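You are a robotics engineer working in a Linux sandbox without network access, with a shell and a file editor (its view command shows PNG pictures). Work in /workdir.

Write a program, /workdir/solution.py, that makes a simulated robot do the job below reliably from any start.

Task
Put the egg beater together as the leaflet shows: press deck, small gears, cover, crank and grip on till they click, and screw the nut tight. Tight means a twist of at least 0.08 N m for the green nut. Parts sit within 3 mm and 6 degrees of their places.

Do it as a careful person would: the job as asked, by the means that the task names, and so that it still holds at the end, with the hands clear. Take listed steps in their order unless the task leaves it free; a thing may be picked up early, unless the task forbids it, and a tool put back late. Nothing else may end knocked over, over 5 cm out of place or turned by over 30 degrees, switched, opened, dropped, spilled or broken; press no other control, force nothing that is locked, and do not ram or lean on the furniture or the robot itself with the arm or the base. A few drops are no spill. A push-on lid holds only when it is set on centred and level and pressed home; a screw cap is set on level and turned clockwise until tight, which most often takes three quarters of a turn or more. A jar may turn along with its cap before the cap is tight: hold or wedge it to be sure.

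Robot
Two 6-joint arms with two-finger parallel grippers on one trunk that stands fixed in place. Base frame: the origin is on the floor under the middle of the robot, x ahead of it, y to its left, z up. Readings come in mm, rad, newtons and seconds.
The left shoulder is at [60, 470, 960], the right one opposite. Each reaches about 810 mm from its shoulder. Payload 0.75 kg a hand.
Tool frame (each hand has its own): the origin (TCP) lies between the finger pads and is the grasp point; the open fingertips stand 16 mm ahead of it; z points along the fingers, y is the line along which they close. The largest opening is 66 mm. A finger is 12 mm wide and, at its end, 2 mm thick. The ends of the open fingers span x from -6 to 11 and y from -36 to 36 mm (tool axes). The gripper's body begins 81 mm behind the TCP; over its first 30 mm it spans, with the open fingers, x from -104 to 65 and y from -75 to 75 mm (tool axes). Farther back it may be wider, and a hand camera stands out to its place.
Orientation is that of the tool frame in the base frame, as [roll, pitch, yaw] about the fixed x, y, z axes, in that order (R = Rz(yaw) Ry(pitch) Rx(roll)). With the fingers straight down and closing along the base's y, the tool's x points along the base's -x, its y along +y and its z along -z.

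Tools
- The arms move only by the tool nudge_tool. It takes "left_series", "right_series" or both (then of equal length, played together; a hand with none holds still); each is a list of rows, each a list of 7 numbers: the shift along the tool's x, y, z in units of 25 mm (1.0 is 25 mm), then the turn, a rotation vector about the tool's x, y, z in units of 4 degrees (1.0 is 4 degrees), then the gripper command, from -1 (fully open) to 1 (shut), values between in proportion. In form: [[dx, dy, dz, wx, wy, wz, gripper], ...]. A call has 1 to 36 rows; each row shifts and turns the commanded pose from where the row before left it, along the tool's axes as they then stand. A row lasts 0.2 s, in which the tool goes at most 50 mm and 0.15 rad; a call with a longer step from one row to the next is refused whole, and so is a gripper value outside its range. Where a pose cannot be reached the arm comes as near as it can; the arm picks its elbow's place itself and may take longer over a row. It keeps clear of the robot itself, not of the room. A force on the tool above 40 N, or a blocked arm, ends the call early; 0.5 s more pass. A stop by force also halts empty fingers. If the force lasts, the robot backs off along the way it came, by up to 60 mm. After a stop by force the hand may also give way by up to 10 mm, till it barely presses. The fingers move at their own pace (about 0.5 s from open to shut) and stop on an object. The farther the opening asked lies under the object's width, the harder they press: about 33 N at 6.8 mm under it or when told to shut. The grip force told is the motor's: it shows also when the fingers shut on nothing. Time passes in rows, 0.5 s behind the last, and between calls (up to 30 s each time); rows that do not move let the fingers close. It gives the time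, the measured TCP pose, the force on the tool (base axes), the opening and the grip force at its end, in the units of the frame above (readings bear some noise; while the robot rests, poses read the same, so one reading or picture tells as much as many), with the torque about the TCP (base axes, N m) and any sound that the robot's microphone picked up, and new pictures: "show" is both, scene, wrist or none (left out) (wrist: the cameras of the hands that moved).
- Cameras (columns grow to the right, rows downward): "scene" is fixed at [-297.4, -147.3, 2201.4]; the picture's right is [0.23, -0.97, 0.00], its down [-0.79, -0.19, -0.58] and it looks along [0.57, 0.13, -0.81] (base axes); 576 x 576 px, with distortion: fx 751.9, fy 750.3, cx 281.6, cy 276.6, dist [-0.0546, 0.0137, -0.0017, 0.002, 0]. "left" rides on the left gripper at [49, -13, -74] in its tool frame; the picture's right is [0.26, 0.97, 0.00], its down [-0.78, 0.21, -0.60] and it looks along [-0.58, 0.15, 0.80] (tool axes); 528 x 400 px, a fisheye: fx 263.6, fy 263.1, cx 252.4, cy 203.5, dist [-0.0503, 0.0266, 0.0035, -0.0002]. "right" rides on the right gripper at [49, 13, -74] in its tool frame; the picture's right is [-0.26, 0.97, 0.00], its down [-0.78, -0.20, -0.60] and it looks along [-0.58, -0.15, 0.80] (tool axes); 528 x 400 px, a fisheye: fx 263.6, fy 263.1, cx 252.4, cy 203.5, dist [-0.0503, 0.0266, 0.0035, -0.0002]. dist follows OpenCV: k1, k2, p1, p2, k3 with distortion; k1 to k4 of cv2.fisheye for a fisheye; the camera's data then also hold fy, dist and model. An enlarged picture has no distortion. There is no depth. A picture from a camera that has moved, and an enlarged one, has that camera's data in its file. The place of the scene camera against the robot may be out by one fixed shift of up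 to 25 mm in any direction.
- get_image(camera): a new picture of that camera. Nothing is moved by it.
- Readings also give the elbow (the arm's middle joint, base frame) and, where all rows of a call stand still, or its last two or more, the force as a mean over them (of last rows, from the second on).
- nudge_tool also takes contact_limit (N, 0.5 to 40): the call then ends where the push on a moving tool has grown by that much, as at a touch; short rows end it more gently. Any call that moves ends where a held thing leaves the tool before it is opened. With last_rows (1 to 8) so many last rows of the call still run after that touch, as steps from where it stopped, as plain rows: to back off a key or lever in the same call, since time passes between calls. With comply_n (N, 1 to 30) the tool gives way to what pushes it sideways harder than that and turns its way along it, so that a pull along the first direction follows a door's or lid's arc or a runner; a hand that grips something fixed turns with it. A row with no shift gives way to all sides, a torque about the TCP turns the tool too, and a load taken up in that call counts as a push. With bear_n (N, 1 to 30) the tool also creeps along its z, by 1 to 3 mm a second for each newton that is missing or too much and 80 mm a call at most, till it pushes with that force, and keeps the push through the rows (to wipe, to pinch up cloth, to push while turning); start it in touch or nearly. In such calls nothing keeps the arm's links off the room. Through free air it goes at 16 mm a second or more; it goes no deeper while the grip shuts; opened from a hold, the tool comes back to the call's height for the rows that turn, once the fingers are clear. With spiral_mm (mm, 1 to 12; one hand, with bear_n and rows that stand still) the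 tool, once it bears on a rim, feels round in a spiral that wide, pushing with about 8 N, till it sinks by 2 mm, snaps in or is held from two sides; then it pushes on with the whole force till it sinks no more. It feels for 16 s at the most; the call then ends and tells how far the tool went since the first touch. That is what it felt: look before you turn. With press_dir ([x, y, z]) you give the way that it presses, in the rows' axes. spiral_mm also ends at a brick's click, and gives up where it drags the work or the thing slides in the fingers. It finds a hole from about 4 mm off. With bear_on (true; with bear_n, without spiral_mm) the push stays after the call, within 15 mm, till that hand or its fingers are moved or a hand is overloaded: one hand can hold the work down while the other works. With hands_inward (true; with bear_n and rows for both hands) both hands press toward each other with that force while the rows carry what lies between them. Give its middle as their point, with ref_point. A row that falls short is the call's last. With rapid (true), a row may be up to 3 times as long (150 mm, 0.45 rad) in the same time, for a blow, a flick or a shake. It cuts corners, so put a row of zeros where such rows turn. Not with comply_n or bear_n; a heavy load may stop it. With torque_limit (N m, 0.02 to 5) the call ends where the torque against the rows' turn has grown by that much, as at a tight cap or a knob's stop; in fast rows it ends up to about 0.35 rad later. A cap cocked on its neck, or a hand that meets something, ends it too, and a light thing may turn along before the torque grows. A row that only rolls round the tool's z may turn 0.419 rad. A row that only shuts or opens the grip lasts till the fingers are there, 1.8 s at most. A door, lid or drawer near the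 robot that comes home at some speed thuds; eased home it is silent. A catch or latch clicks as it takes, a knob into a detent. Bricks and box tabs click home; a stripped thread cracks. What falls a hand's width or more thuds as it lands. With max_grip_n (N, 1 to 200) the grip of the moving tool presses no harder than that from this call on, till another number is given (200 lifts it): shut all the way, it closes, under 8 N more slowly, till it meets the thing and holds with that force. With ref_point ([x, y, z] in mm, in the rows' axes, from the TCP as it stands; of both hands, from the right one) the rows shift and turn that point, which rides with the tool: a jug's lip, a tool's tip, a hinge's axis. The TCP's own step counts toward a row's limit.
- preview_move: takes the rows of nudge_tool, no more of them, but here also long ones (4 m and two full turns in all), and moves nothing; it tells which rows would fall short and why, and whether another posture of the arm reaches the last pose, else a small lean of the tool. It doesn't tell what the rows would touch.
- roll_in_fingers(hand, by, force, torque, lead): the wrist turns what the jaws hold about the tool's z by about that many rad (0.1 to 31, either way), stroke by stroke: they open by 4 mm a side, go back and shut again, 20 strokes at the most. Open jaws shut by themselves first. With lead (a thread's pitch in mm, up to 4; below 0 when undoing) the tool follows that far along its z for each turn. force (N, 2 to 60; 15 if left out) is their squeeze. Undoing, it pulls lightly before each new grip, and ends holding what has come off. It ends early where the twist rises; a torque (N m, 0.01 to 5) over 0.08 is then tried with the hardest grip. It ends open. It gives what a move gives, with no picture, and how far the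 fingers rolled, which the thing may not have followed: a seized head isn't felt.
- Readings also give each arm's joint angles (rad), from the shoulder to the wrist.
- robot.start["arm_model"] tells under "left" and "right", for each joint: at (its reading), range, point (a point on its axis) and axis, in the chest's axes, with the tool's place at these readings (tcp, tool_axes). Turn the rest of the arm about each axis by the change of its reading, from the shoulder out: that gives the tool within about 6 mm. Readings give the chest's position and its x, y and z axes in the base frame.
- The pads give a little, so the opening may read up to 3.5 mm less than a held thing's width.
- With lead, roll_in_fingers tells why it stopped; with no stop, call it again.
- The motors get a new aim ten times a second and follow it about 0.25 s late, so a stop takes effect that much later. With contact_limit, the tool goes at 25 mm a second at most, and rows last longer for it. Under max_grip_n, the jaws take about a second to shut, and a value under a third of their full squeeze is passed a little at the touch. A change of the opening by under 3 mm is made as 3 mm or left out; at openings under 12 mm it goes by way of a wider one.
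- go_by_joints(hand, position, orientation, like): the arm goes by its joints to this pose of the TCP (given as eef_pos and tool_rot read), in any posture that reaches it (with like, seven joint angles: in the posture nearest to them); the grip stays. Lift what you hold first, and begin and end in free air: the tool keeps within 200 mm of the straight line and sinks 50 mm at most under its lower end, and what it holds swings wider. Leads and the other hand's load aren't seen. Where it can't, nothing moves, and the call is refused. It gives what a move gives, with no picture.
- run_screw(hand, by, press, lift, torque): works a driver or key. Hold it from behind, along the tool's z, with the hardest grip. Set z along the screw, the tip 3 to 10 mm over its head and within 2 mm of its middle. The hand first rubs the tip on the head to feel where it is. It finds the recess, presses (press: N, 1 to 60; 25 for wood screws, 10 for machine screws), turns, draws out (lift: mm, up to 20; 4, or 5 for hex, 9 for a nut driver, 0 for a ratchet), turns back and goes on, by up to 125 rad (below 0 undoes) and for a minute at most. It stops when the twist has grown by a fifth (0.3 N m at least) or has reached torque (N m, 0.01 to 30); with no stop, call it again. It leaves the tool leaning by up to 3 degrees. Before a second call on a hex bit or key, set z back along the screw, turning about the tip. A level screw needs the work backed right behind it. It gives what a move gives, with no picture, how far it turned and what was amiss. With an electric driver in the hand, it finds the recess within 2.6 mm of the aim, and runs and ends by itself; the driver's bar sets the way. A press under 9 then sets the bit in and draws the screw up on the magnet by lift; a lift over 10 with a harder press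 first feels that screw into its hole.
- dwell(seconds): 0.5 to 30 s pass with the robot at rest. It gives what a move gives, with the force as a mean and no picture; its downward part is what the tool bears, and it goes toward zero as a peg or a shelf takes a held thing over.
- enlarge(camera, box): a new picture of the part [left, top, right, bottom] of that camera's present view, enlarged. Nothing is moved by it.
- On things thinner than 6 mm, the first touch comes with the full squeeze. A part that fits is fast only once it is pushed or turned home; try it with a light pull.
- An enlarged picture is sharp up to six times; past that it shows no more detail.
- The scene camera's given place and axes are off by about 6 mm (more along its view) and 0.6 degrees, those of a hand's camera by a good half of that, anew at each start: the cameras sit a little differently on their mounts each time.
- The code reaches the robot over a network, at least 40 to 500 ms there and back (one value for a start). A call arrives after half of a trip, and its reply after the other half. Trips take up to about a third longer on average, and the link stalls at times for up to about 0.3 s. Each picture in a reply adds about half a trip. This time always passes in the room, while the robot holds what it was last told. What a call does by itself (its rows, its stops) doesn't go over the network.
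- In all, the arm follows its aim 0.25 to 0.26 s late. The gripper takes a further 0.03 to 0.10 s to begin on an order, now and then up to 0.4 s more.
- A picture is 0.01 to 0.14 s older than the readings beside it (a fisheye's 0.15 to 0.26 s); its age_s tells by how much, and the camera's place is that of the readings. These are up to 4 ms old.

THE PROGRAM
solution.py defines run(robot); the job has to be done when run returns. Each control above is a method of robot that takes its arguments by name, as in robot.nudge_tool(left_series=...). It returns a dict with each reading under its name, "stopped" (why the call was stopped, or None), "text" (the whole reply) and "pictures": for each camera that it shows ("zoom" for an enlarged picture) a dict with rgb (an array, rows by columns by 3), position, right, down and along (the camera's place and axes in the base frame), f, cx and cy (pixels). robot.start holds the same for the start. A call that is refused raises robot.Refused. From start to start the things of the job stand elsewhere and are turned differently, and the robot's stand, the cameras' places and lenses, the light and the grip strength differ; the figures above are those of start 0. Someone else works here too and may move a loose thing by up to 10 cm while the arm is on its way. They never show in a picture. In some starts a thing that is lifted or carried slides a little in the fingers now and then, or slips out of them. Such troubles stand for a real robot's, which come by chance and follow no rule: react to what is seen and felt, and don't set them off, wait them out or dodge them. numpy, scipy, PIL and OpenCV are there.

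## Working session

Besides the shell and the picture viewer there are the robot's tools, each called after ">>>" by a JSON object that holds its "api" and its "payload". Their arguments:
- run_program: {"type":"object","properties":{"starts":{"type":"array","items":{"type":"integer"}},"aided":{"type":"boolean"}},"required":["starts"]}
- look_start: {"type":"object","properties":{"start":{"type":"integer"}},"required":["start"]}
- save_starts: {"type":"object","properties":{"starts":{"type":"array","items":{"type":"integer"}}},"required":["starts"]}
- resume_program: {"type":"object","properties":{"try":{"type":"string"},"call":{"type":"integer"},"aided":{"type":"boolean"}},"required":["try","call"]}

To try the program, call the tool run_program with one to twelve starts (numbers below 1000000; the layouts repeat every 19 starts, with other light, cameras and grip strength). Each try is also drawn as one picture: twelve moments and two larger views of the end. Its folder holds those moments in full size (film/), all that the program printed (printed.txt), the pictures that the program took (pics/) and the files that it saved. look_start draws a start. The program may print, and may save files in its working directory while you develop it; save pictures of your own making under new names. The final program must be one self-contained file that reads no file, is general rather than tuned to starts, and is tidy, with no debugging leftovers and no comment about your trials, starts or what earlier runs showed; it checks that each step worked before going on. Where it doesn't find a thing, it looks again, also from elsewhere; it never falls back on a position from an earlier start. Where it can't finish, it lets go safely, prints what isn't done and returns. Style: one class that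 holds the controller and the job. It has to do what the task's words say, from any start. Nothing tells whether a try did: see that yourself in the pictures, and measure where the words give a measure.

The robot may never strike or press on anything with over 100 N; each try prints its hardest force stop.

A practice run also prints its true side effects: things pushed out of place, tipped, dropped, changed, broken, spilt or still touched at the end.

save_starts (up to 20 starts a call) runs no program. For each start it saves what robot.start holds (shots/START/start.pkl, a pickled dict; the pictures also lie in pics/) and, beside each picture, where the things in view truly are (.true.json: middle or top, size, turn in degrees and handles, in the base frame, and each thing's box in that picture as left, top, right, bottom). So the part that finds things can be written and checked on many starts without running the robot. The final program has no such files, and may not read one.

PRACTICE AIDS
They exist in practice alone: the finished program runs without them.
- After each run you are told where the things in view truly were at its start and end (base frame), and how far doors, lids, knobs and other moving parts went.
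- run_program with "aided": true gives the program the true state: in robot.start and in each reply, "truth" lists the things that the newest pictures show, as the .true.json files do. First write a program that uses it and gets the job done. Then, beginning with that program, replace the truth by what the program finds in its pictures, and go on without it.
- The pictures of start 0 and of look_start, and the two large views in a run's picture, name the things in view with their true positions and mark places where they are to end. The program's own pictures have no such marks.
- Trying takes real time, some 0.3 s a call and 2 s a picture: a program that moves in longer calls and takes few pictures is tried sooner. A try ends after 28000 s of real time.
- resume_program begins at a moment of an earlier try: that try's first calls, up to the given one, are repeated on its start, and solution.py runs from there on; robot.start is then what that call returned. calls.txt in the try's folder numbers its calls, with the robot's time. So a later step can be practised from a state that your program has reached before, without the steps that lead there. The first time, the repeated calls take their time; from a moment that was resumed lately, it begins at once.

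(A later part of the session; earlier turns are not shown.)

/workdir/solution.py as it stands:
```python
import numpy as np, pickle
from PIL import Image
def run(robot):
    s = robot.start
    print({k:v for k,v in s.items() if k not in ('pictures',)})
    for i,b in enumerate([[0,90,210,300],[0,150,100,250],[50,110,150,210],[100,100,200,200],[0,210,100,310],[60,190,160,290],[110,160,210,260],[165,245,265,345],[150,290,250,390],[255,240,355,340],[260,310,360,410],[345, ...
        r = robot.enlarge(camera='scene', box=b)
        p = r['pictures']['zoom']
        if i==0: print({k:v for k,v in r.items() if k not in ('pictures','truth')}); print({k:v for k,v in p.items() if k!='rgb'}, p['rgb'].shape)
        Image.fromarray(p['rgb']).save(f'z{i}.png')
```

View /workdir/v/a.png

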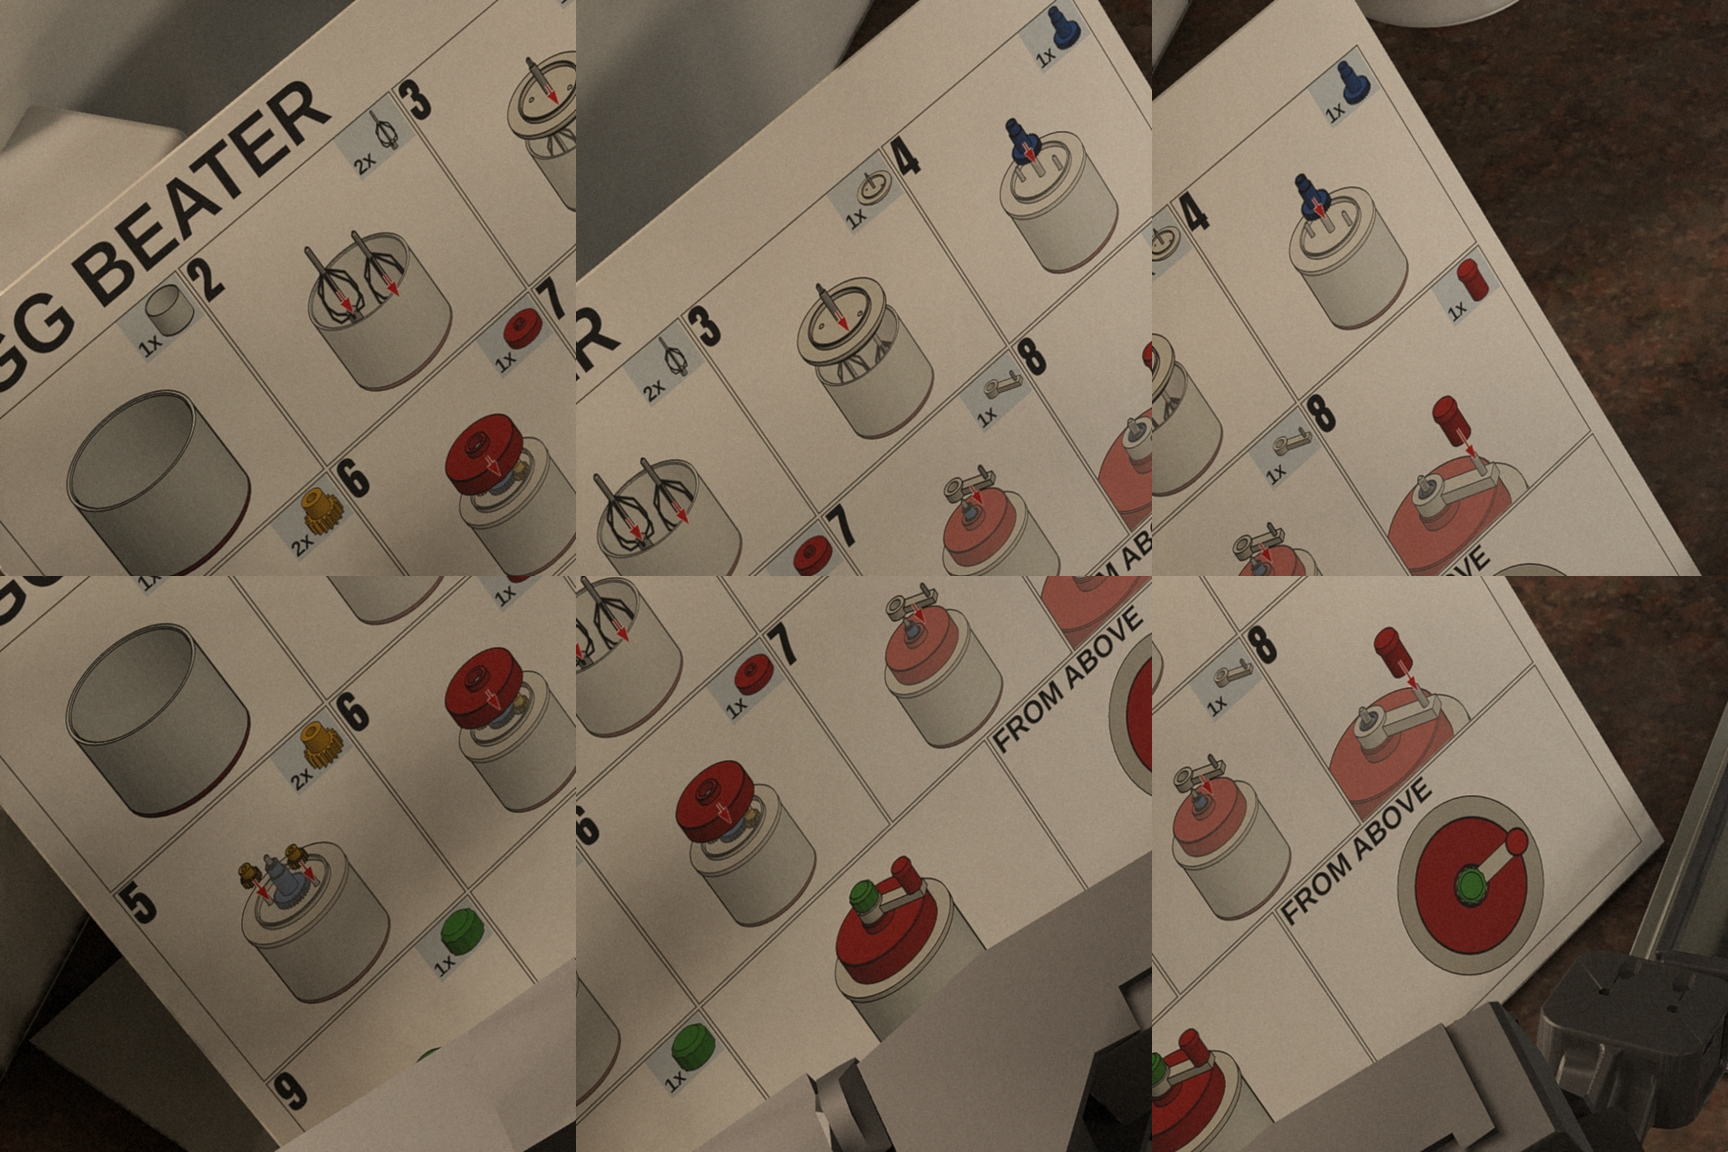

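View /workdir/v/b.png

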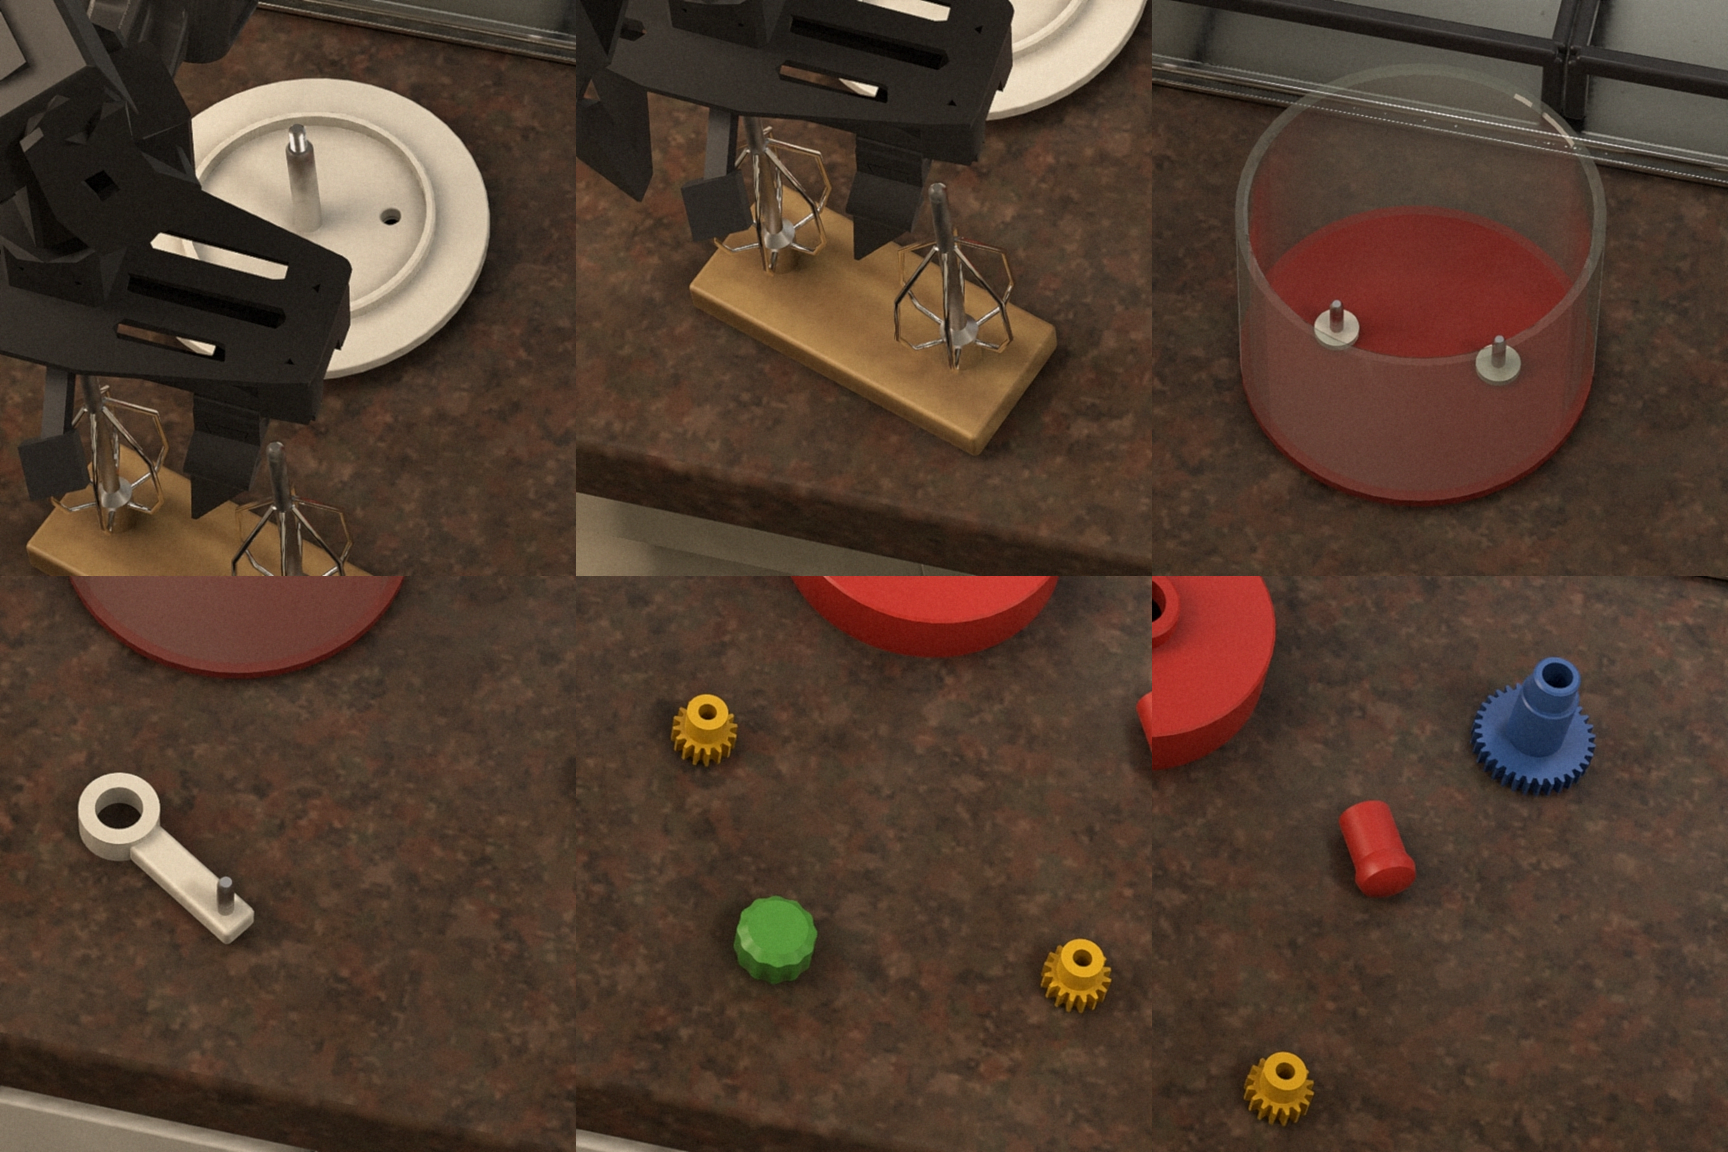

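View /workdir/v/c.png

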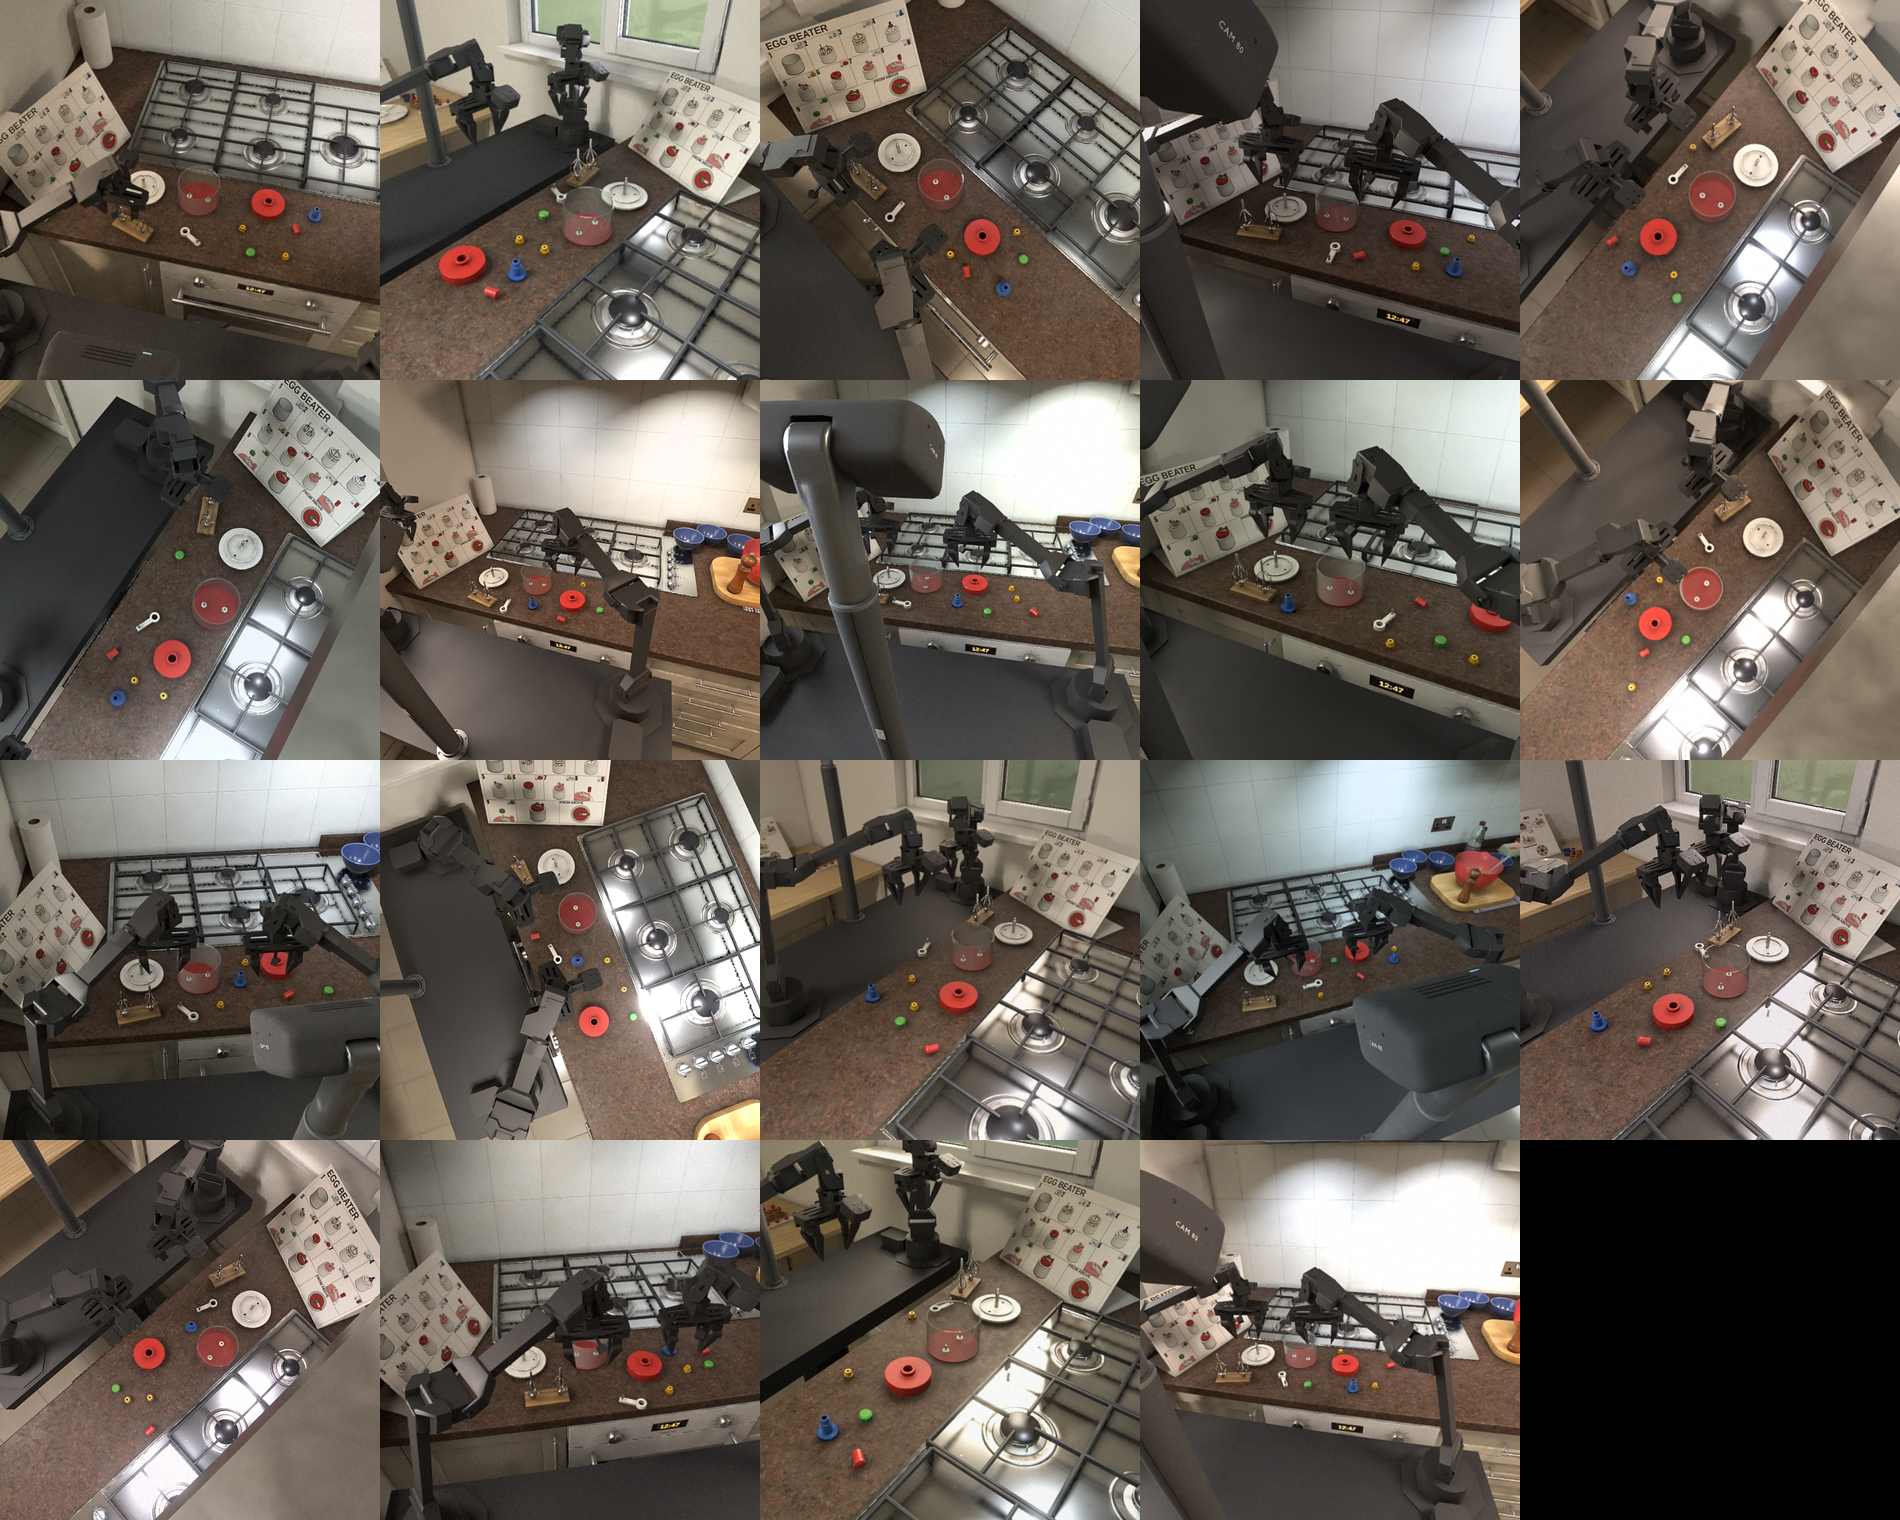

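```bash
cd /workdir; cat > tools/tab.py <<'EOF'
import json,pickle,numpy as np
for s in range(19):
    st=pickle.load(open(f'shots/{s}/start.pkl','rb'))
    T={}
    th=[]
    for c in ['scene','left','right']:
        for t in json.load(open(f'shots/{s}/pics/000_{c}.true.json'))['things']:
            k=(t['name'],tuple(t['centre']))
            if k not in T: T[k]=t
    p=st['pictures']['scene']
    print('==',s,'cam',p['position'],round(p['f']),'L',st['left_eef_pos'],'R',st['right_eef_pos'],'chest',st['chest position'], st['arm_model']['left']['point'][1],st['arm_model']['right']['point'][1])
    print('   ', '; '.join(f"{t['name'].split()[-1] if 'gear' not in t['name'] else t['name']} {[int(x) for x in t['centre']]} {t.get('yaw'):.0f}"+(f" T{t['tilt']}" if t['tilt'] else '') for t in T.values() if 'dial' not in t['name'] and 'yaw' in t))
    if s<19: print('    ', [ (t['name'].split()[-1],[int(x) for x in t['size']]) for t in T.values() if 'size' in t and t['name']!='leaflet'])
EOF
python3 tools/tab.py
```

```text
== 0 cam [-297.4 -147.3 2201.4] 752 L [304.3, 181.3, 1140.6] R [264.5, -644.5, 1136.9] chest [0.0, -0.1, 960.2] [60.0, 470.0, 0.0] [60.0, -470.0, 0.0]
    jar [547, 24, 946] 88; whisk [410, 231, 968] -108; whisk [387, 159, 968] -108; drive gear [561, -337, 923] -117; gear deck [546, 201, 936] -73; small gear [403, -264, 909] 11; small gear [468, -128, 909] -37; gear cover [568, -190, 916] -111; arm [406, 19, 913] -123; grip [499, -287, 910] -55 T87; nut [393, -164, 908] -50; rack [398, 195, 914] -108; leaflet [592, 474, 1033] -22
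     [('jar', [128, 128, 92]), ('whisk', [49, 45, 108]), ('whisk', [49, 45, 108]), ('gear', [39, 39, 46]), ('deck', [132, 132, 72]), ('gear', [19, 19, 18]), ('gear', [19, 19, 18]), ('cover', [102, 102, 33]), ('arm', [74, 28, 27]), ('grip', [21, 21, 30]), ('nut', [26, 26, 16]), ('rack', [120, 52, 28])]
== 1 cam [ 933.3 -573.5 1507.9] 546 L [307.2, 175.4, 1135.3] R [270.0, -106.5, 1135.1] chest [0.2, 0.1, 960.0] [60.0, 470.0, 0.0] [60.0, -470.0, 0.0]
    jar [499, 7, 946] -94; whisk [329, 232, 968] -81; whisk [340, 157, 968] -81; drive gear [481, -218, 923] 5; gear deck [492, 188, 936] 41; small gear [405, -141, 909] -25; small gear [475, -124, 909] -30; gear cover [373, -286, 916] 122; arm [340, 70, 913] 157; grip [483, -290, 910] -86 T85; nut [379, -30, 908] -87; rack [334, 195, 914] -81; leaflet [554, 480, 1033] -22
     [('jar', [128, 128, 92]), ('whisk', [49, 45, 108]), ('whisk', [49, 45, 108]), ('gear', [39, 39, 46]), ('deck', [132, 132, 72]), ('gear', [19, 19, 18]), ('gear', [19, 19, 18]), ('cover', [102, 102, 33]), ('arm', [74, 28, 27]), ('grip', [21, 21, 30]), ('nut', [26, 26, 16]), ('rack', [120, 52, 28])]
== 2 cam [ 284.  -201.  1936.7] 564 L [308.8, 173.8, 1140.6] R [278.7, -82.0, 1139.4] chest [0.0, 0.2, 960.1] [60.0, 470.0, 0.0] [60.0, -470.0, 0.0]
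    jar [536, 71, 946] -101; whisk [391, 284, 968] -85; whisk [398, 208, 968] -85; drive gear [454, -255, 923] 94; gear deck [529, 249, 936] -176; small gear [418, -85, 909] -161; small gear [599, -175, 909] -31; gear cover [516, -115, 916] -94; arm [392, 117, 913] 7; grip [416, -151, 910] -49 T87; nut [553, -240, 908] 129; rack [394, 246, 914] -85
     [('jar', [128, 128, 92]), ('whisk', [49, 45, 108]), ('whisk', [49, 45, 108]), ('gear', [39, 39, 46]), ('deck', [132, 132, 72]), ('gear', [19, 19, 18]), ('gear', [19, 19, 18]), ('cover', [102, 102, 33]), ('arm', [74, 28, 27]), ('grip', [21, 21, 30]), ('nut', [26, 26, 16]), ('rack', [120, 52, 28])]
== 3 cam [-347.3 -211.3 1561.4] 526 L [257.5, 132.9, 1140.3] R [263.3, -121.7, 1140.6] chest [-0.0, -0.1, 960.0] [60.0, 470.0, 0.0] [60.0, -470.0, 0.0]
    jar [447, 36, 946] 94; whisk [301, 263, 968] -81; whisk [313, 188, 968] -81; drive gear [338, -313, 923] 174; gear deck [433, 198, 936] -89; small gear [475, -356, 909] 21; small gear [318, -218, 909] 79; gear cover [433, -180, 916] -28; arm [299, 1, 913] -180; grip [309, -71, 910] -156 T85; nut [398, -286, 908] -70; rack [307, 226, 914] -81; leaflet [492, 479, 1033] -23
     [('jar', [128, 128, 92]), ('whisk', [49, 45, 108]), ('whisk', [49, 45, 108]), ('gear', [39, 39, 46]), ('deck', [132, 132, 72]), ('gear', [19, 19, 18]), ('gear', [19, 19, 18]), ('cover', [102, 102, 33]), ('arm', [74, 28, 27]), ('grip', [21, 21, 30]), ('nut', [26, 26, 16]), ('rack', [120, 52, 28])]
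== 4 cam [ 594.3 -144.5 1953. ] 567 L [266.5, 115.0, 1140.3] R [278.6, -80.2, 1139.2] chest [0.1, 0.1, 960.0] [60.0, 470.0, 0.0] [60.0, -470.0, 0.0]
    jar [464, 71, 946] -171; whisk [367, 300, 968] -100; whisk [353, 225, 968] -100; drive gear [398, -223, 923] 55; gear deck [504, 236, 936] -84; small gear [322, 169, 909] -150; small gear [507, -159, 909] 91; gear cover [410, -105, 916] 1; arm [338, 76, 913] 86; grip [312, -192, 910] 148 T87; nut [553, -204, 908] 81; rack [360, 262, 914] -100
     [('jar', [128, 128, 92]), ('whisk', [49, 45, 108]), ('whisk', [49, 45, 108]), ('gear', [39, 39, 46]), ('deck', [132, 132, 72]), ('gear', [19, 19, 18]), ('gear', [19, 19, 18]), ('cover', [102, 102, 33]), ('arm', [74, 28, 27]), ('grip', [21, 21, 30]), ('nut', [26, 26, 16]), ('rack', [120, 52, 28])]
== 5 cam [ 531.8 -185.5 2015.4] 609 L [269.1, 230.9, 1162.7] R [300.5, -470.3, 1158.3] chest [-0.0, 0.1, 960.1] [60.0, 470.0, 0.0] [60.0, -470.0, 0.0]
    jar [468, 81, 946] -163; whisk [296, 358, 968] -69; whisk [323, 287, 968] -69; drive gear [371, -268, 923] 130; gear deck [447, 277, 936] -97; small gear [472, -199, 909] 43; small gear [384, -206, 909] 44; gear cover [442, -105, 916] -111; arm [329, -52, 913] -114; grip [293, -178, 910] 149 T85; nut [301, 165, 908] -176; rack [309, 322, 914] -69
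     [('jar', [128, 128, 92]), ('whisk', [49, 45, 108]), ('whisk', [49, 45, 108]), ('gear', [39, 39, 46]), ('deck', [132, 132, 72]), ('gear', [19, 19, 18]), ('gear', [19, 19, 18]), ('cover', [102, 102, 33]), ('arm', [74, 28, 27]), ('grip', [21, 21, 30]), ('nut', [26, 26, 16]), ('rack', [120, 52, 28])]
== 6 cam [-343.3 -381.4 1695.8] 402 L [300.0, 470.2, 1157.9] R [301.2, -186.5, 1135.4] chest [-0.1, -0.1, 960.0] [60.0, 470.0, 0.0] [60.0, -470.0, 0.0]
    jar [433, -22, 946] -80; whisk [293, 206, 968] -101; whisk [279, 131, 968] -101; drive gear [312, -49, 923] 161; gear deck [418, 185, 936] 93; small gear [485, -215, 909] 35; small gear [398, -418, 909] -161; gear cover [375, -197, 916] 68; arm [280, 57, 913] 2; grip [274, -181, 910] -177 T85; nut [359, -313, 908] 57; leaflet [490, 476, 1033] -23; rack [286, 169, 914] -101; cap [675, -150, 924] -90
     [('jar', [128, 128, 92]), ('whisk', [49, 45, 108]), ('whisk', [49, 45, 108]), ('gear', [39, 39, 46]), ('deck', [132, 132, 72]), ('gear', [19, 19, 18]), ('gear', [19, 19, 18]), ('cover', [102, 102, 33]), ('arm', [74, 28, 27]), ('grip', [21, 21, 30]), ('nut', [26, 26, 16]), ('rack', [120, 52, 28]), ('cap', [74, 74, 10])]
== 7 cam [-394.4 -146.3 1580.1] 418 L [291.0, 202.2, 1140.9] R [272.9, -97.9, 1140.3] chest [-0.1, 0.0, 960.0] [60.0, 470.0, 0.0] [60.0, -470.0, 0.0]
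    jar [441, 91, 946] -173; whisk [313, 311, 968] -90; whisk [314, 235, 968] -90; drive gear [341, -50, 923] 3; gear deck [436, 247, 936] -91; small gear [399, -267, 909] 136; small gear [459, -249, 909] 158; gear cover [455, -103, 916] -49; arm [305, 153, 913] 80; grip [336, -326, 910] -56 T85; nut [312, -162, 908] 136; rack [313, 273, 914] -90; leaflet [480, 525, 1033] -23; cap [675, 190, 924] -90
     [('jar', [128, 128, 92]), ('whisk', [49, 45, 108]), ('whisk', [49, 45, 108]), ('gear', [39, 39, 46]), ('deck', [132, 132, 72]), ('gear', [19, 19, 18]), ('gear', [19, 19, 18]), ('cover', [102, 102, 33]), ('arm', [74, 28, 27]), ('grip', [21, 21, 30]), ('nut', [26, 26, 16]), ('rack', [120, 52, 28]), ('cap', [56, 56, 10])]
== 8 cam [-347.5 -303.7 1556.4] 571 L [272.0, 101.2, 1134.6] R [268.9, -108.7, 1135.1] chest [-0.1, 0.2, 960.2] [60.0, 470.0, 0.0] [60.0, -470.0, 0.0]
    jar [399, 4, 946] -85; whisk [300, 258, 968] -90; whisk [300, 182, 968] -90; drive gear [283, 100, 923] 6; gear deck [417, 215, 936] -91; small gear [289, -361, 909] -179; small gear [262, -177, 909] -30; gear cover [453, -384, 916] -157; arm [334, -143, 913] -20; grip [435, -210, 910] -33 T87; nut [317, -283, 908] 25; rack [300, 220, 914] -90
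     [('jar', [128, 128, 92]), ('whisk', [49, 45, 108]), ('whisk', [49, 45, 108]), ('gear', [39, 39, 46]), ('deck', [132, 132, 72]), ('gear', [19, 19, 18]), ('gear', [19, 19, 18]), ('cover', [102, 102, 33]), ('arm', [74, 28, 27]), ('grip', [21, 21, 30]), ('nut', [26, 26, 16]), ('rack', [120, 52, 28])]
== 9 cam [ 500.9 -150.1 1975.1] 523 L [256.7, 137.0, 1161.1] R [276.4, -88.1, 1139.8] chest [-0.1, -0.1, 960.2] [60.0, 470.0, 0.0] [60.0, -470.0, 0.0]
    jar [415, -58, 946] 100; whisk [306, 262, 968] -100; whisk [293, 187, 968] -100; drive gear [262, -230, 923] 89; gear deck [446, 209, 936] -20; small gear [454, -422, 909] -131; small gear [290, -122, 909] 76; gear cover [377, -231, 916] 89; arm [316, 70, 913] 166; grip [413, -320, 910] -7 T85; nut [481, -205, 908] -171; rack [300, 225, 914] -100; leaflet [490, 473, 1033] -20
     [('jar', [128, 128, 92]), ('whisk', [49, 45, 108]), ('whisk', [49, 45, 108]), ('gear', [39, 39, 46]), ('deck', [132, 132, 72]), ('gear', [19, 19, 18]), ('gear', [19, 19, 18]), ('cover', [102, 102, 33]), ('arm', [74, 28, 27]), ('grip', [21, 21, 30]), ('nut', [26, 26, 16]), ('rack', [120, 52, 28])]
== 10 cam [-436.3  187.9 1940.5] 687 L [310.1, 170.4, 1135.6] R [279.0, -80.3, 1134.7] chest [-0.1, 0.0, 960.1] [60.0, 470.0, 0.0] [60.0, -470.0, 0.0]
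    jar [468, 71, 946] -80; whisk [339, 292, 968] -79; whisk [353, 218, 968] -79; drive gear [438, -52, 923] 36; gear deck [490, 241, 936] -80; small gear [513, -82, 909] -128; small gear [356, 20, 909] -135; gear cover [492, -177, 916] 162; arm [340, 116, 913] 40; grip [374, -184, 910] -167 T85; nut [377, -307, 908] -141; rack [346, 255, 914] -79; leaflet [542, 524, 1033] -22
     [('jar', [128, 128, 92]), ('whisk', [49, 45, 108]), ('whisk', [49, 45, 108]), ('gear', [39, 39, 46]), ('deck', [132, 132, 72]), ('gear', [19, 19, 18]), ('gear', [19, 19, 18]), ('cover', [102, 102, 33]), ('arm', [74, 28, 27]), ('grip', [21, 21, 30]), ('nut', [26, 26, 16]), ('rack', [120, 52, 28])]
== 11 cam [ 340.7 -145.8 2008.5] 483 L [282.8, 67.5, 1139.6] R [302.2, -185.3, 1140.9] chest [-0.0, 0.0, 959.9] [60.0, 470.0, 0.0] [60.0, -470.0, 0.0]
    jar [444, 26, 946] -102; whisk [313, 260, 968] -85; whisk [320, 185, 968] -85; drive gear [391, -122, 923] 71; gear deck [437, 218, 936] -90; small gear [488, -156, 909] -99; small gear [506, -269, 909] -67; gear cover [371, -334, 916] 9; arm [325, -72, 913] 99; grip [282, 8, 910] -84 T85; nut [502, -368, 908] -60; rack [317, 222, 914] -85; cap [675, -150, 924] -90; crown [675, -150, 915] -90
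     [('jar', [128, 128, 92]), ('whisk', [49, 45, 108]), ('whisk', [49, 45, 108]), ('gear', [39, 39, 46]), ('deck', [132, 132, 72]), ('gear', [19, 19, 18]), ('gear', [19, 19, 18]), ('cover', [102, 102, 33]), ('arm', [74, 28, 27]), ('grip', [21, 21, 30]), ('nut', [26, 26, 16]), ('rack', [120, 52, 28]), ('cap', [74, 74, 10]), ('crown', [76, 76, 14])]
== 12 cam [ 811.7 -717.2 1522.6] 504 L [272.6, 100.0, 1134.8] R [258.1, -132.5, 1136.0] chest [0.0, 0.0, 960.0] [60.0, 470.0, 0.0] [60.0, -470.0, 0.0]
    jar [386, -6, 946] -116; whisk [275, 255, 968] -87; whisk [279, 179, 968] -87; drive gear [273, -316, 923] 58; gear deck [424, 194, 936] 6; small gear [310, -198, 909] 113; small gear [390, -277, 909] 13; gear cover [461, -180, 916] 84; arm [239, -60, 913] 111; grip [510, -353, 910] -20 T85; nut [397, -337, 908] 3; rack [277, 217, 914] -87
     [('jar', [128, 128, 92]), ('whisk', [49, 45, 108]), ('whisk', [49, 45, 108]), ('gear', [39, 39, 46]), ('deck', [132, 132, 72]), ('gear', [19, 19, 18]), ('gear', [19, 19, 18]), ('cover', [102, 102, 33]), ('arm', [74, 28, 27]), ('grip', [21, 21, 30]), ('nut', [26, 26, 16]), ('rack', [120, 52, 28])]
== 13 cam [-248.   152.4 1765.9] 415 L [263.3, 122.7, 1135.2] R [259.5, -130.1, 1135.9] chest [-0.1, -0.0, 959.9] [60.0, 470.0, 0.0] [60.0, -470.0, 0.0]
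    jar [447, 19, 946] -79; whisk [318, 264, 968] -96; whisk [309, 189, 968] -96; drive gear [364, -335, 923] -167; gear deck [456, 200, 936] 116; small gear [283, 4, 909] -152; small gear [416, -363, 909] -157; gear cover [444, -203, 916] 172; arm [339, 20, 913] 91; grip [324, -172, 910] -68 T85; nut [428, -96, 908] -48; rack [313, 227, 914] -96; leaflet [492, 474, 1033] -22
     [('jar', [128, 128, 92]), ('whisk', [49, 45, 108]), ('whisk', [49, 45, 108]), ('gear', [39, 39, 46]), ('deck', [132, 132, 72]), ('gear', [19, 19, 18]), ('gear', [19, 19, 18]), ('cover', [102, 102, 33]), ('arm', [74, 28, 27]), ('grip', [21, 21, 30]), ('nut', [26, 26, 16]), ('rack', [120, 52, 28])]
== 14 cam [ 861.2 -561.3 1520. ] 509 L [272.5, 100.6, 1135.2] R [280.7, -73.4, 1134.8] chest [0.0, -0.2, 959.9] [60.0, 470.0, 0.0] [60.0, -470.0, 0.0]
    jar [425, -8, 946] -71; whisk [277, 198, 968] -84; whisk [286, 122, 968] -84; drive gear [305, -334, 923] -131; gear deck [425, 194, 936] 129; small gear [287, -169, 909] -61; small gear [282, -95, 909] -143; gear cover [408, -184, 916] 59; arm [283, 50, 913] -23; grip [425, -292, 910] -37 T87; nut [516, -131, 908] -179; rack [281, 160, 914] -84
     [('jar', [128, 128, 92]), ('whisk', [49, 45, 108]), ('whisk', [49, 45, 108]), ('gear', [39, 39, 46]), ('deck', [132, 132, 72]), ('gear', [19, 19, 18]), ('gear', [19, 19, 18]), ('cover', [102, 102, 33]), ('arm', [74, 28, 27]), ('grip', [21, 21, 30]), ('nut', [26, 26, 16]), ('rack', [120, 52, 28])]
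== 15 cam [ 603.7 -144.6 1978.4] 509 L [257.6, 133.7, 1140.3] R [267.0, -113.7, 1140.1] chest [-0.0, 0.1, 960.0] [60.0, 470.0, 0.0] [60.0, -470.0, 0.0]
    jar [520, 54, 946] 97; whisk [363, 307, 968] -105; whisk [343, 233, 968] -105; drive gear [407, 51, 923] 25; gear deck [500, 241, 936] -92; small gear [445, -262, 909] -165; small gear [489, -204, 909] -53; gear cover [382, -113, 916] 178; arm [389, 140, 913] -108; grip [565, -270, 910] -11 T85; nut [393, -265, 908] -40; rack [353, 270, 914] -105
     [('jar', [128, 128, 92]), ('whisk', [49, 45, 108]), ('whisk', [49, 45, 108]), ('gear', [39, 39, 46]), ('deck', [132, 132, 72]), ('gear', [19, 19, 18]), ('gear', [19, 19, 18]), ('cover', [102, 102, 33]), ('arm', [74, 28, 27]), ('grip', [21, 21, 30]), ('nut', [26, 26, 16]), ('rack', [120, 52, 28])]
== 16 cam [-257.   228.6 1672.2] 526 L [267.5, 112.9, 1135.2] R [268.5, -111.2, 1134.9] chest [0.0, -0.3, 960.1] [60.0, 470.0, 0.0] [60.0, -470.0, 0.0]
    jar [502, 60, 946] -95; whisk [350, 237, 968] -88; whisk [352, 161, 968] -88; drive gear [480, -204, 923] 137; gear deck [496, 254, 936] -91; small gear [326, -144, 909] -129; small gear [394, -227, 909] 133; gear cover [424, -102, 916] -86; arm [303, -31, 913] 65; grip [456, -311, 910] 178 T85; nut [401, -299, 908] -71; rack [351, 199, 914] -88
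     [('jar', [128, 128, 92]), ('whisk', [49, 45, 108]), ('whisk', [49, 45, 108]), ('gear', [39, 39, 46]), ('deck', [132, 132, 72]), ('gear', [19, 19, 18]), ('gear', [19, 19, 18]), ('cover', [102, 102, 33]), ('arm', [74, 28, 27]), ('grip', [21, 21, 30]), ('nut', [26, 26, 16]), ('rack', [120, 52, 28])]
== 17 cam [ 950.5 -556.  1512.4] 602 L [302.3, 185.3, 1162.2] R [279.5, -78.7, 1134.9] chest [-0.0, 0.1, 960.0] [60.0, 470.0, 0.0] [60.0, -470.0, 0.0]
    jar [516, 39, 946] -88; whisk [383, 310, 968] -78; whisk [399, 236, 968] -78; drive gear [483, -318, 923] 175; gear deck [520, 233, 936] -96; small gear [396, -188, 909] 171; small gear [361, 67, 909] -7; gear cover [507, -113, 916] -74; arm [397, 151, 913] 74; grip [577, -326, 910] -134 T87; nut [514, -248, 908] -41; rack [391, 273, 914] -78
     [('jar', [128, 128, 92]), ('whisk', [49, 45, 108]), ('whisk', [49, 45, 108]), ('gear', [39, 39, 46]), ('deck', [132, 132, 72]), ('gear', [19, 19, 18]), ('gear', [19, 19, 18]), ('cover', [102, 102, 33]), ('arm', [74, 28, 27]), ('grip', [21, 21, 30]), ('nut', [26, 26, 16]), ('rack', [120, 52, 28])]
== 18 cam [-362.3 -220.1 1566.7] 407 L [261.9, 125.7, 1136.0] R [269.6, -105.6, 1134.8] chest [-0.2, -0.1, 960.2] [60.0, 470.0, 0.0] [60.0, -470.0, 0.0]
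    jar [451, 10, 946] -100; whisk [285, 261, 968] -77; whisk [302, 187, 968] -77; drive gear [315, -207, 923] 75; gear deck [435, 185, 936] 8; small gear [510, -142, 909] -55; small gear [336, -283, 909] 17; gear cover [426, -168, 916] -92; arm [320, 44, 913] -150; grip [454, -341, 910] -163 T87; nut [304, -50, 908] -124; rack [294, 224, 914] -77; leaflet [495, 467, 1033] -19
     [('jar', [128, 128, 92]), ('whisk', [49, 45, 108]), ('whisk', [49, 45, 108]), ('gear', [39, 39, 46]), ('deck', [132, 132, 72]), ('gear', [19, 19, 18]), ('gear', [19, 19, 18]), ('cover', [102, 102, 33]), ('arm', [74, 28, 27]), ('grip', [21, 21, 30]), ('nut', [26, 26, 16]), ('rack', [120, 52, 28])]
```

```bash
cd /workdir
cat > tools/base.py <<'EOF'
import numpy as np, pickle, time
from scipy.spatial.transform import Rotation as Rot
SH={'left':np.array([60,470,960.]),'right':np.array([60,-470,960.])}
def lean(t,a,r=0):
    t,a=np.radians(t),np.radians(a)
    z=np.array([np.sin(t)*np.cos(a),np.sin(t)*np.sin(a),-np.cos(t)]); y=np.array([-np.sin(a),np.cos(a),0])
    return np.c_[np.cross(y,z),y,z]@Rot.from_rotvec([0,0,np.radians(r)]).as_matrix()
def azim(h,p): return np.degrees(np.arctan2(p[1]-SH[h][1],p[0]-SH[h][0]))
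class B:
    def __init__(s,robot):
        s.robot=robot; s.last=robot.start; s.log=[]
        s.cmd={h:s.read(h) for h in SH}; s.g={h:-1. for h in SH}
    def read(s,h,r=None):
        r=r or s.last
        return np.array(r[h+'_eef_pos']),Rot.from_euler('xyz',r[h+'_tool_rot']).as_matrix()
    def rows(s,h,p,R,step=35,turn=0.12):
        p0,R0=s.cmd[h]; rv=Rot.from_matrix(R0.T@R).as_rotvec()
        n=max(1,int(np.ceil(max(np.linalg.norm(p-p0)/step,np.linalg.norm(rv)/turn))))
        out=[];Rc=R0
        for i in range(n):
            out.append([*(Rc.T@(p-p0)/n/25),*(np.degrees(rv/n)/4),s.g[h]]); Rc=Rc@Rot.from_rotvec(rv/n).as_matrix()
        s.cmd[h]=(np.array(p,float),R)
        return out
    def send(s,h,rows,**k):
        rows=[[float(x) for x in r] for r in rows]
        for i in range(0,len(rows),36):
            s.last=s.robot.nudge_tool(**{h+'_series':rows[i:i+36]},**k)
            if s.last['stopped']: print('STOP',s.last['stopped']); break
        return s.last
    def move(s,h,p,R,rest=1,step=35,**k):
        return s.send(h,s.rows(h,np.array(p,float),R,step)+[[0]*6+[s.g[h]]]*rest,**k)
    def err(s,h):
        p,R=s.read(h); return np.round(p-s.cmd[h][0],1),np.round(np.degrees(Rot.from_matrix(R@s.cmd[h][1].T).as_rotvec()),2)
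    def keep(s,tag,r):
        s.log.append(dict(tag=tag,r=r,state={k:v for k,v in s.last.items() if k!='pictures'},cmd=dict(s.cmd)))
    def save(s,n='log.pkl'): pickle.dump(dict(start=s.robot.start,log=s.log),open(n,'wb'))
EOF
cat > exp.py <<'EOF'
def run(robot):
    import os; print(os.getcwd(), os.path.exists('/workdir/tools/base.py'))
    b=B(robot); rng=np.random.default_rng(1)
    r=b.send('right',[[0]*6+[-1]]*3); print(r['text']); print(b.err('right'))
    b.move('left',[250,400,1150],lean(0,0)); print(b.err('left'))
    t0=time.time()
    for h in ['right','left']:
        sg=1 if h=='right' else -1
        for i in range(16):
            if h=='right': p=np.array([rng.uniform(330,500),rng.uniform(-350,-20),rng.uniform(1050,1120)])
            else: p=np.array([rng.uniform(330,480),rng.uniform(0,220),rng.uniform(1080,1130)])
            d=np.hypot(*(p-SH[h])[:2]); a=azim(h,p)+rng.uniform(-25,25)
            for t in np.arange(rng.uniform(-20,25),70,3):
                R=lean(t,a,0)
                if np.linalg.norm(p-200*R[:,2]-SH[h])<585: break
            R=lean(t,a,rng.uniform(-25,25))
            b.move(h,p,R); r=robot.get_image(camera=h); b.keep(h,r)
            print(h,p.round(),round(t),round(a),*b.err(h),b.last[h+'_wrist_force'],round(time.time()-t0,1))
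        print(r.keys(), r['text'])
        b.move(h,[250,-400*sg,1150],lean(0,0))
    r=robot.enlarge(camera='left',box=[200,100,300,200]); b.keep('zoom',r); print(r['text'],{k:(v if k!='rgb' else v.shape) for k,v in r['pictures']['zoom'].items()})
    r=robot.enlarge(camera='left',box=[0,0,528,400]); b.keep('zoom',r); print(r['text'],{k:(v if k!='rgb' else v.shape) for k,v in r['pictures']['zoom'].items()})
    r=robot.get_image(camera='left'); b.keep('leftfull',r); print({k:(v if k!='rgb' else v.shape) for k,v in r['pictures']['left'].items()})
    b.save()
EOF
cat tools/base.py exp.py > solution.py
```

```text
(no output)
```

>>> {"api": "run_program", "payload": {"starts": [0], "aided": true}}

```text
start 0: the program ran to its end; ended at 96 s after 71 calls; force stops 0; side effects: none; picture: runs/003_start0/film.png
truly, at the start (base frame, mm): beating jar middle [547.0, 24.0, 946.0], turned 88.0 degrees; beater whisk middle [410.0, 231.0, 968.0], turned -108.0 degrees; beater whisk middle [387.0, 159.0, 968.0], turned -108.0 degrees; drive gear middle [561.0, -337.0, 923.0], turned -117.0 degrees; gear deck middle [546.0, 201.0, 936.0], turned -73.0 degrees; small gear middle [403.0, -264.0, 909.0], turned 11.0 degrees; small gear middle [468.0, -128.0, 909.0], turned -37.0 degrees; gear cover middle [568.0, -190.0, 916.0], turned -111.0 degrees; crank arm middle [406.0, 19.0, 913.0], turned -123.0 degrees; crank grip middle [499.0, -287.0, 910.0], turned -55.0 degrees; green nut middle [393.0, -164.0, 908.0], turned -50.0 degrees; whisk rack middle [398.0, 195.0, 914.0], turned -108.0 degrees; oven mode dial middle [319.0, -30.0, 796.0], turned to 0.0 degrees (shut 0.0, open 270.0); leaflet middle [592.0, 474.0, 1033.0], turned -22.0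 degrees; oven temperature dial middle [319.0, -370.0, 796.0], turned to 0.0 degrees (shut 0.0, open 260.0)
truly, at the end (base frame, mm): beating jar middle [547.0, 24.0, 946.0], turned 88.0 degrees; beater whisk middle [410.0, 231.0, 968.0], turned -108.0 degrees; beater whisk middle [387.0, 159.0, 968.0], turned -108.0 degrees; drive gear middle [561.0, -337.0, 923.0], turned -117.0 degrees; gear deck middle [546.0, 201.0, 936.0], turned -73.0 degrees; small gear middle [403.0, -264.0, 909.0], turned 11.0 degrees; small gear middle [468.0, -128.0, 909.0], turned -37.0 degrees; gear cover middle [568.0, -190.0, 916.0], turned -111.0 degrees; crank arm middle [406.0, 19.0, 913.0], turned -123.0 degrees; crank grip middle [499.0, -287.0, 910.0], turned -55.0 degrees; green nut middle [393.0, -164.0, 908.0], turned -50.0 degrees; whisk rack middle [398.0, 195.0, 914.0], turned -108.0 degrees; oven temperature dial middle [319.0, -370.0, 796.0], turned to 0.0 degrees (shut 0.0, open 260.0); leaflet middle [592.0, 474.0, 1033.0], turned -22.0 degrees
truly, parts that move: oven mode dial turns from 0 (shut) to 270 (open) degrees: 0 at the start, 0 to 0 on the way, 0 at the end; oven temperature dial turns from 0 (shut) to 260 (open) degrees: 0 at the start, 0 to 0 on the way, 0 at the end; back left burner knob turns from 0 (shut) to 180 (open) degrees: 0 at the start, 0 to 0 on the way, 0 at the end
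', 'taken', 'truth', 'pictures']) taken
left [ 346.  139. 1099.] 9 -38 [-2.2  5.6  1.1] [-0.08  0.35  0.3 ] [-4.4, 5.3, -3.5] 38.8
left [ 460.  139. 1121.] 16 -48 [-2.7  1.2 -0.6] [-0.03  0.09 -0.04] [-7.7, 5.9, -5.2] 40.5
left [ 479.   54. 1093.] 31 -66 [-0.3  2.4 -0.2] [0.4  0.28 0.22] [-7.7, 6.5, -4.3] 42.7
left [ 435.   28. 1099.] 28 -54 [  3.7  -2.2 -19.8] [ 1.43  1.23 -0.19] [1.9, -2.4, -0.7] 44.4
left [ 418.  185. 1116.] 0 -45 [  5.6  -3.  -14.6] [ 0.71  1.64 -0.19] [2.9, -2.9, -0.4] 46.2
left [ 346.   45. 1094.] 9 -65 [0.1 5.  3.2] [0.02 0.14 0.12] [-5.4, 8.1, -5.3] 48.2
left [ 476.  170. 1120.] 16 -23 [  1.7  -2.7 -13.3] [ 0.77  1.76 -0.45] [4.0, -3.1, 0.1] 50.1
left [ 433.  110. 1084.] 11 -45 [-0.7  1.   4.9] [-0.39 -0.57 -0.26] [1.4, -0.8, 2.0] 51.8
left [ 406.  173. 1095.] 4 -27 [  2.8  -2.8 -11.6] [ 0.52  1.12 -0.45] [6.0, -5.9, 4.7] 53.6
left [ 475.   88. 1095.] 25 -25 [-3.   3.5  0.8] [0.2  0.42 0.07] [-7.1, 6.5, -4.7] 55.4
left [ 358.   86. 1092.] 4 -35 [ 1.7 -0.4 -9.2] [1.15 0.73 0.15] [-1.8, 2.7, -3.1] 57.2
left [ 424.  153. 1106.] 4 -51 [ 0.4 -1.5 -7.7] [0.71 0.9  0.03] [-0.3, -0.4, -1.4] 58.8
left [ 360.  217. 1118.] 9 -47 [ 2.1 -1.  -6.5] [ 0.64  1.11 -0.54] [4.7, -5.5, 3.5] 60.6
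left [ 387.  111. 1081.] 24 -48 [-1.6  3.5  4.4] [-0.29 -0.04 -0.33] [-1.5, 2.8, 0.7] 62.4
left [ 442.   97. 1090.] 17 -24 [-3.   0.4  3.1] [-0.26  0.36 -0.41] [-7.6, 6.9, -5.4] 64.1
left [ 480.   58. 1122.] 34 -39 [-0.5 -1.2 -6.8] [ 0.44  0.77 -0.24] [-5.9, 5.1, -5.3] 66.1
dict_keys(['stopped', 'text', 'taken', 'truth', 'pictures']) taken
4.86 times; it has an f, cx and cy of its own {'position': array([ 204.4,  389.2, 1222.9]), 'right': array([-0.2563,  0.9665, -0.01  ]), 'down': array([0.7762, 0.2119, 0.5939]), 'along': array([ 0.5761,  0.1444, -0.8045]), 'f': 1281.9, 'cx': 276.6, 'cy': 545.1, 'age_s': 0.249, 'rgb': (528, 528, 3)}
0.47 times; it has an f, cx and cy of its own {'position': array([ 204.3,  389.2, 1222.9]), 'right': array([-0.2563,  0.9665, -0.0098]), 'down': array([0.7763, 0.2119, 0.5936]), 'along': array([ 0.5758,  0.1445, -0.8047]), 'f': 123.1, 'cx': 263.8, 'cy': 263.8, 'age_s': 0.247, 'rgb': (528, 528, 3)}
{'position': array([ 204.2,  389.2, 1222.8]), 'right': array([-0.2563,  0.9665, -0.0097]), 'down': array([0.7765, 0.2119, 0.5934]), 'along': array([ 0.5755,  0.1446, -0.8048]), 'f': 263.6, 'cx': 252.4, 'cy': 203.5, 'fy': 263.1, 'dist': array([-0.0503,  0.0266,  0.0035, -0.0002]), 'model': 'fisheye', 'age_s': 0.255, 'rgb': (400, 528, 3)}
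```

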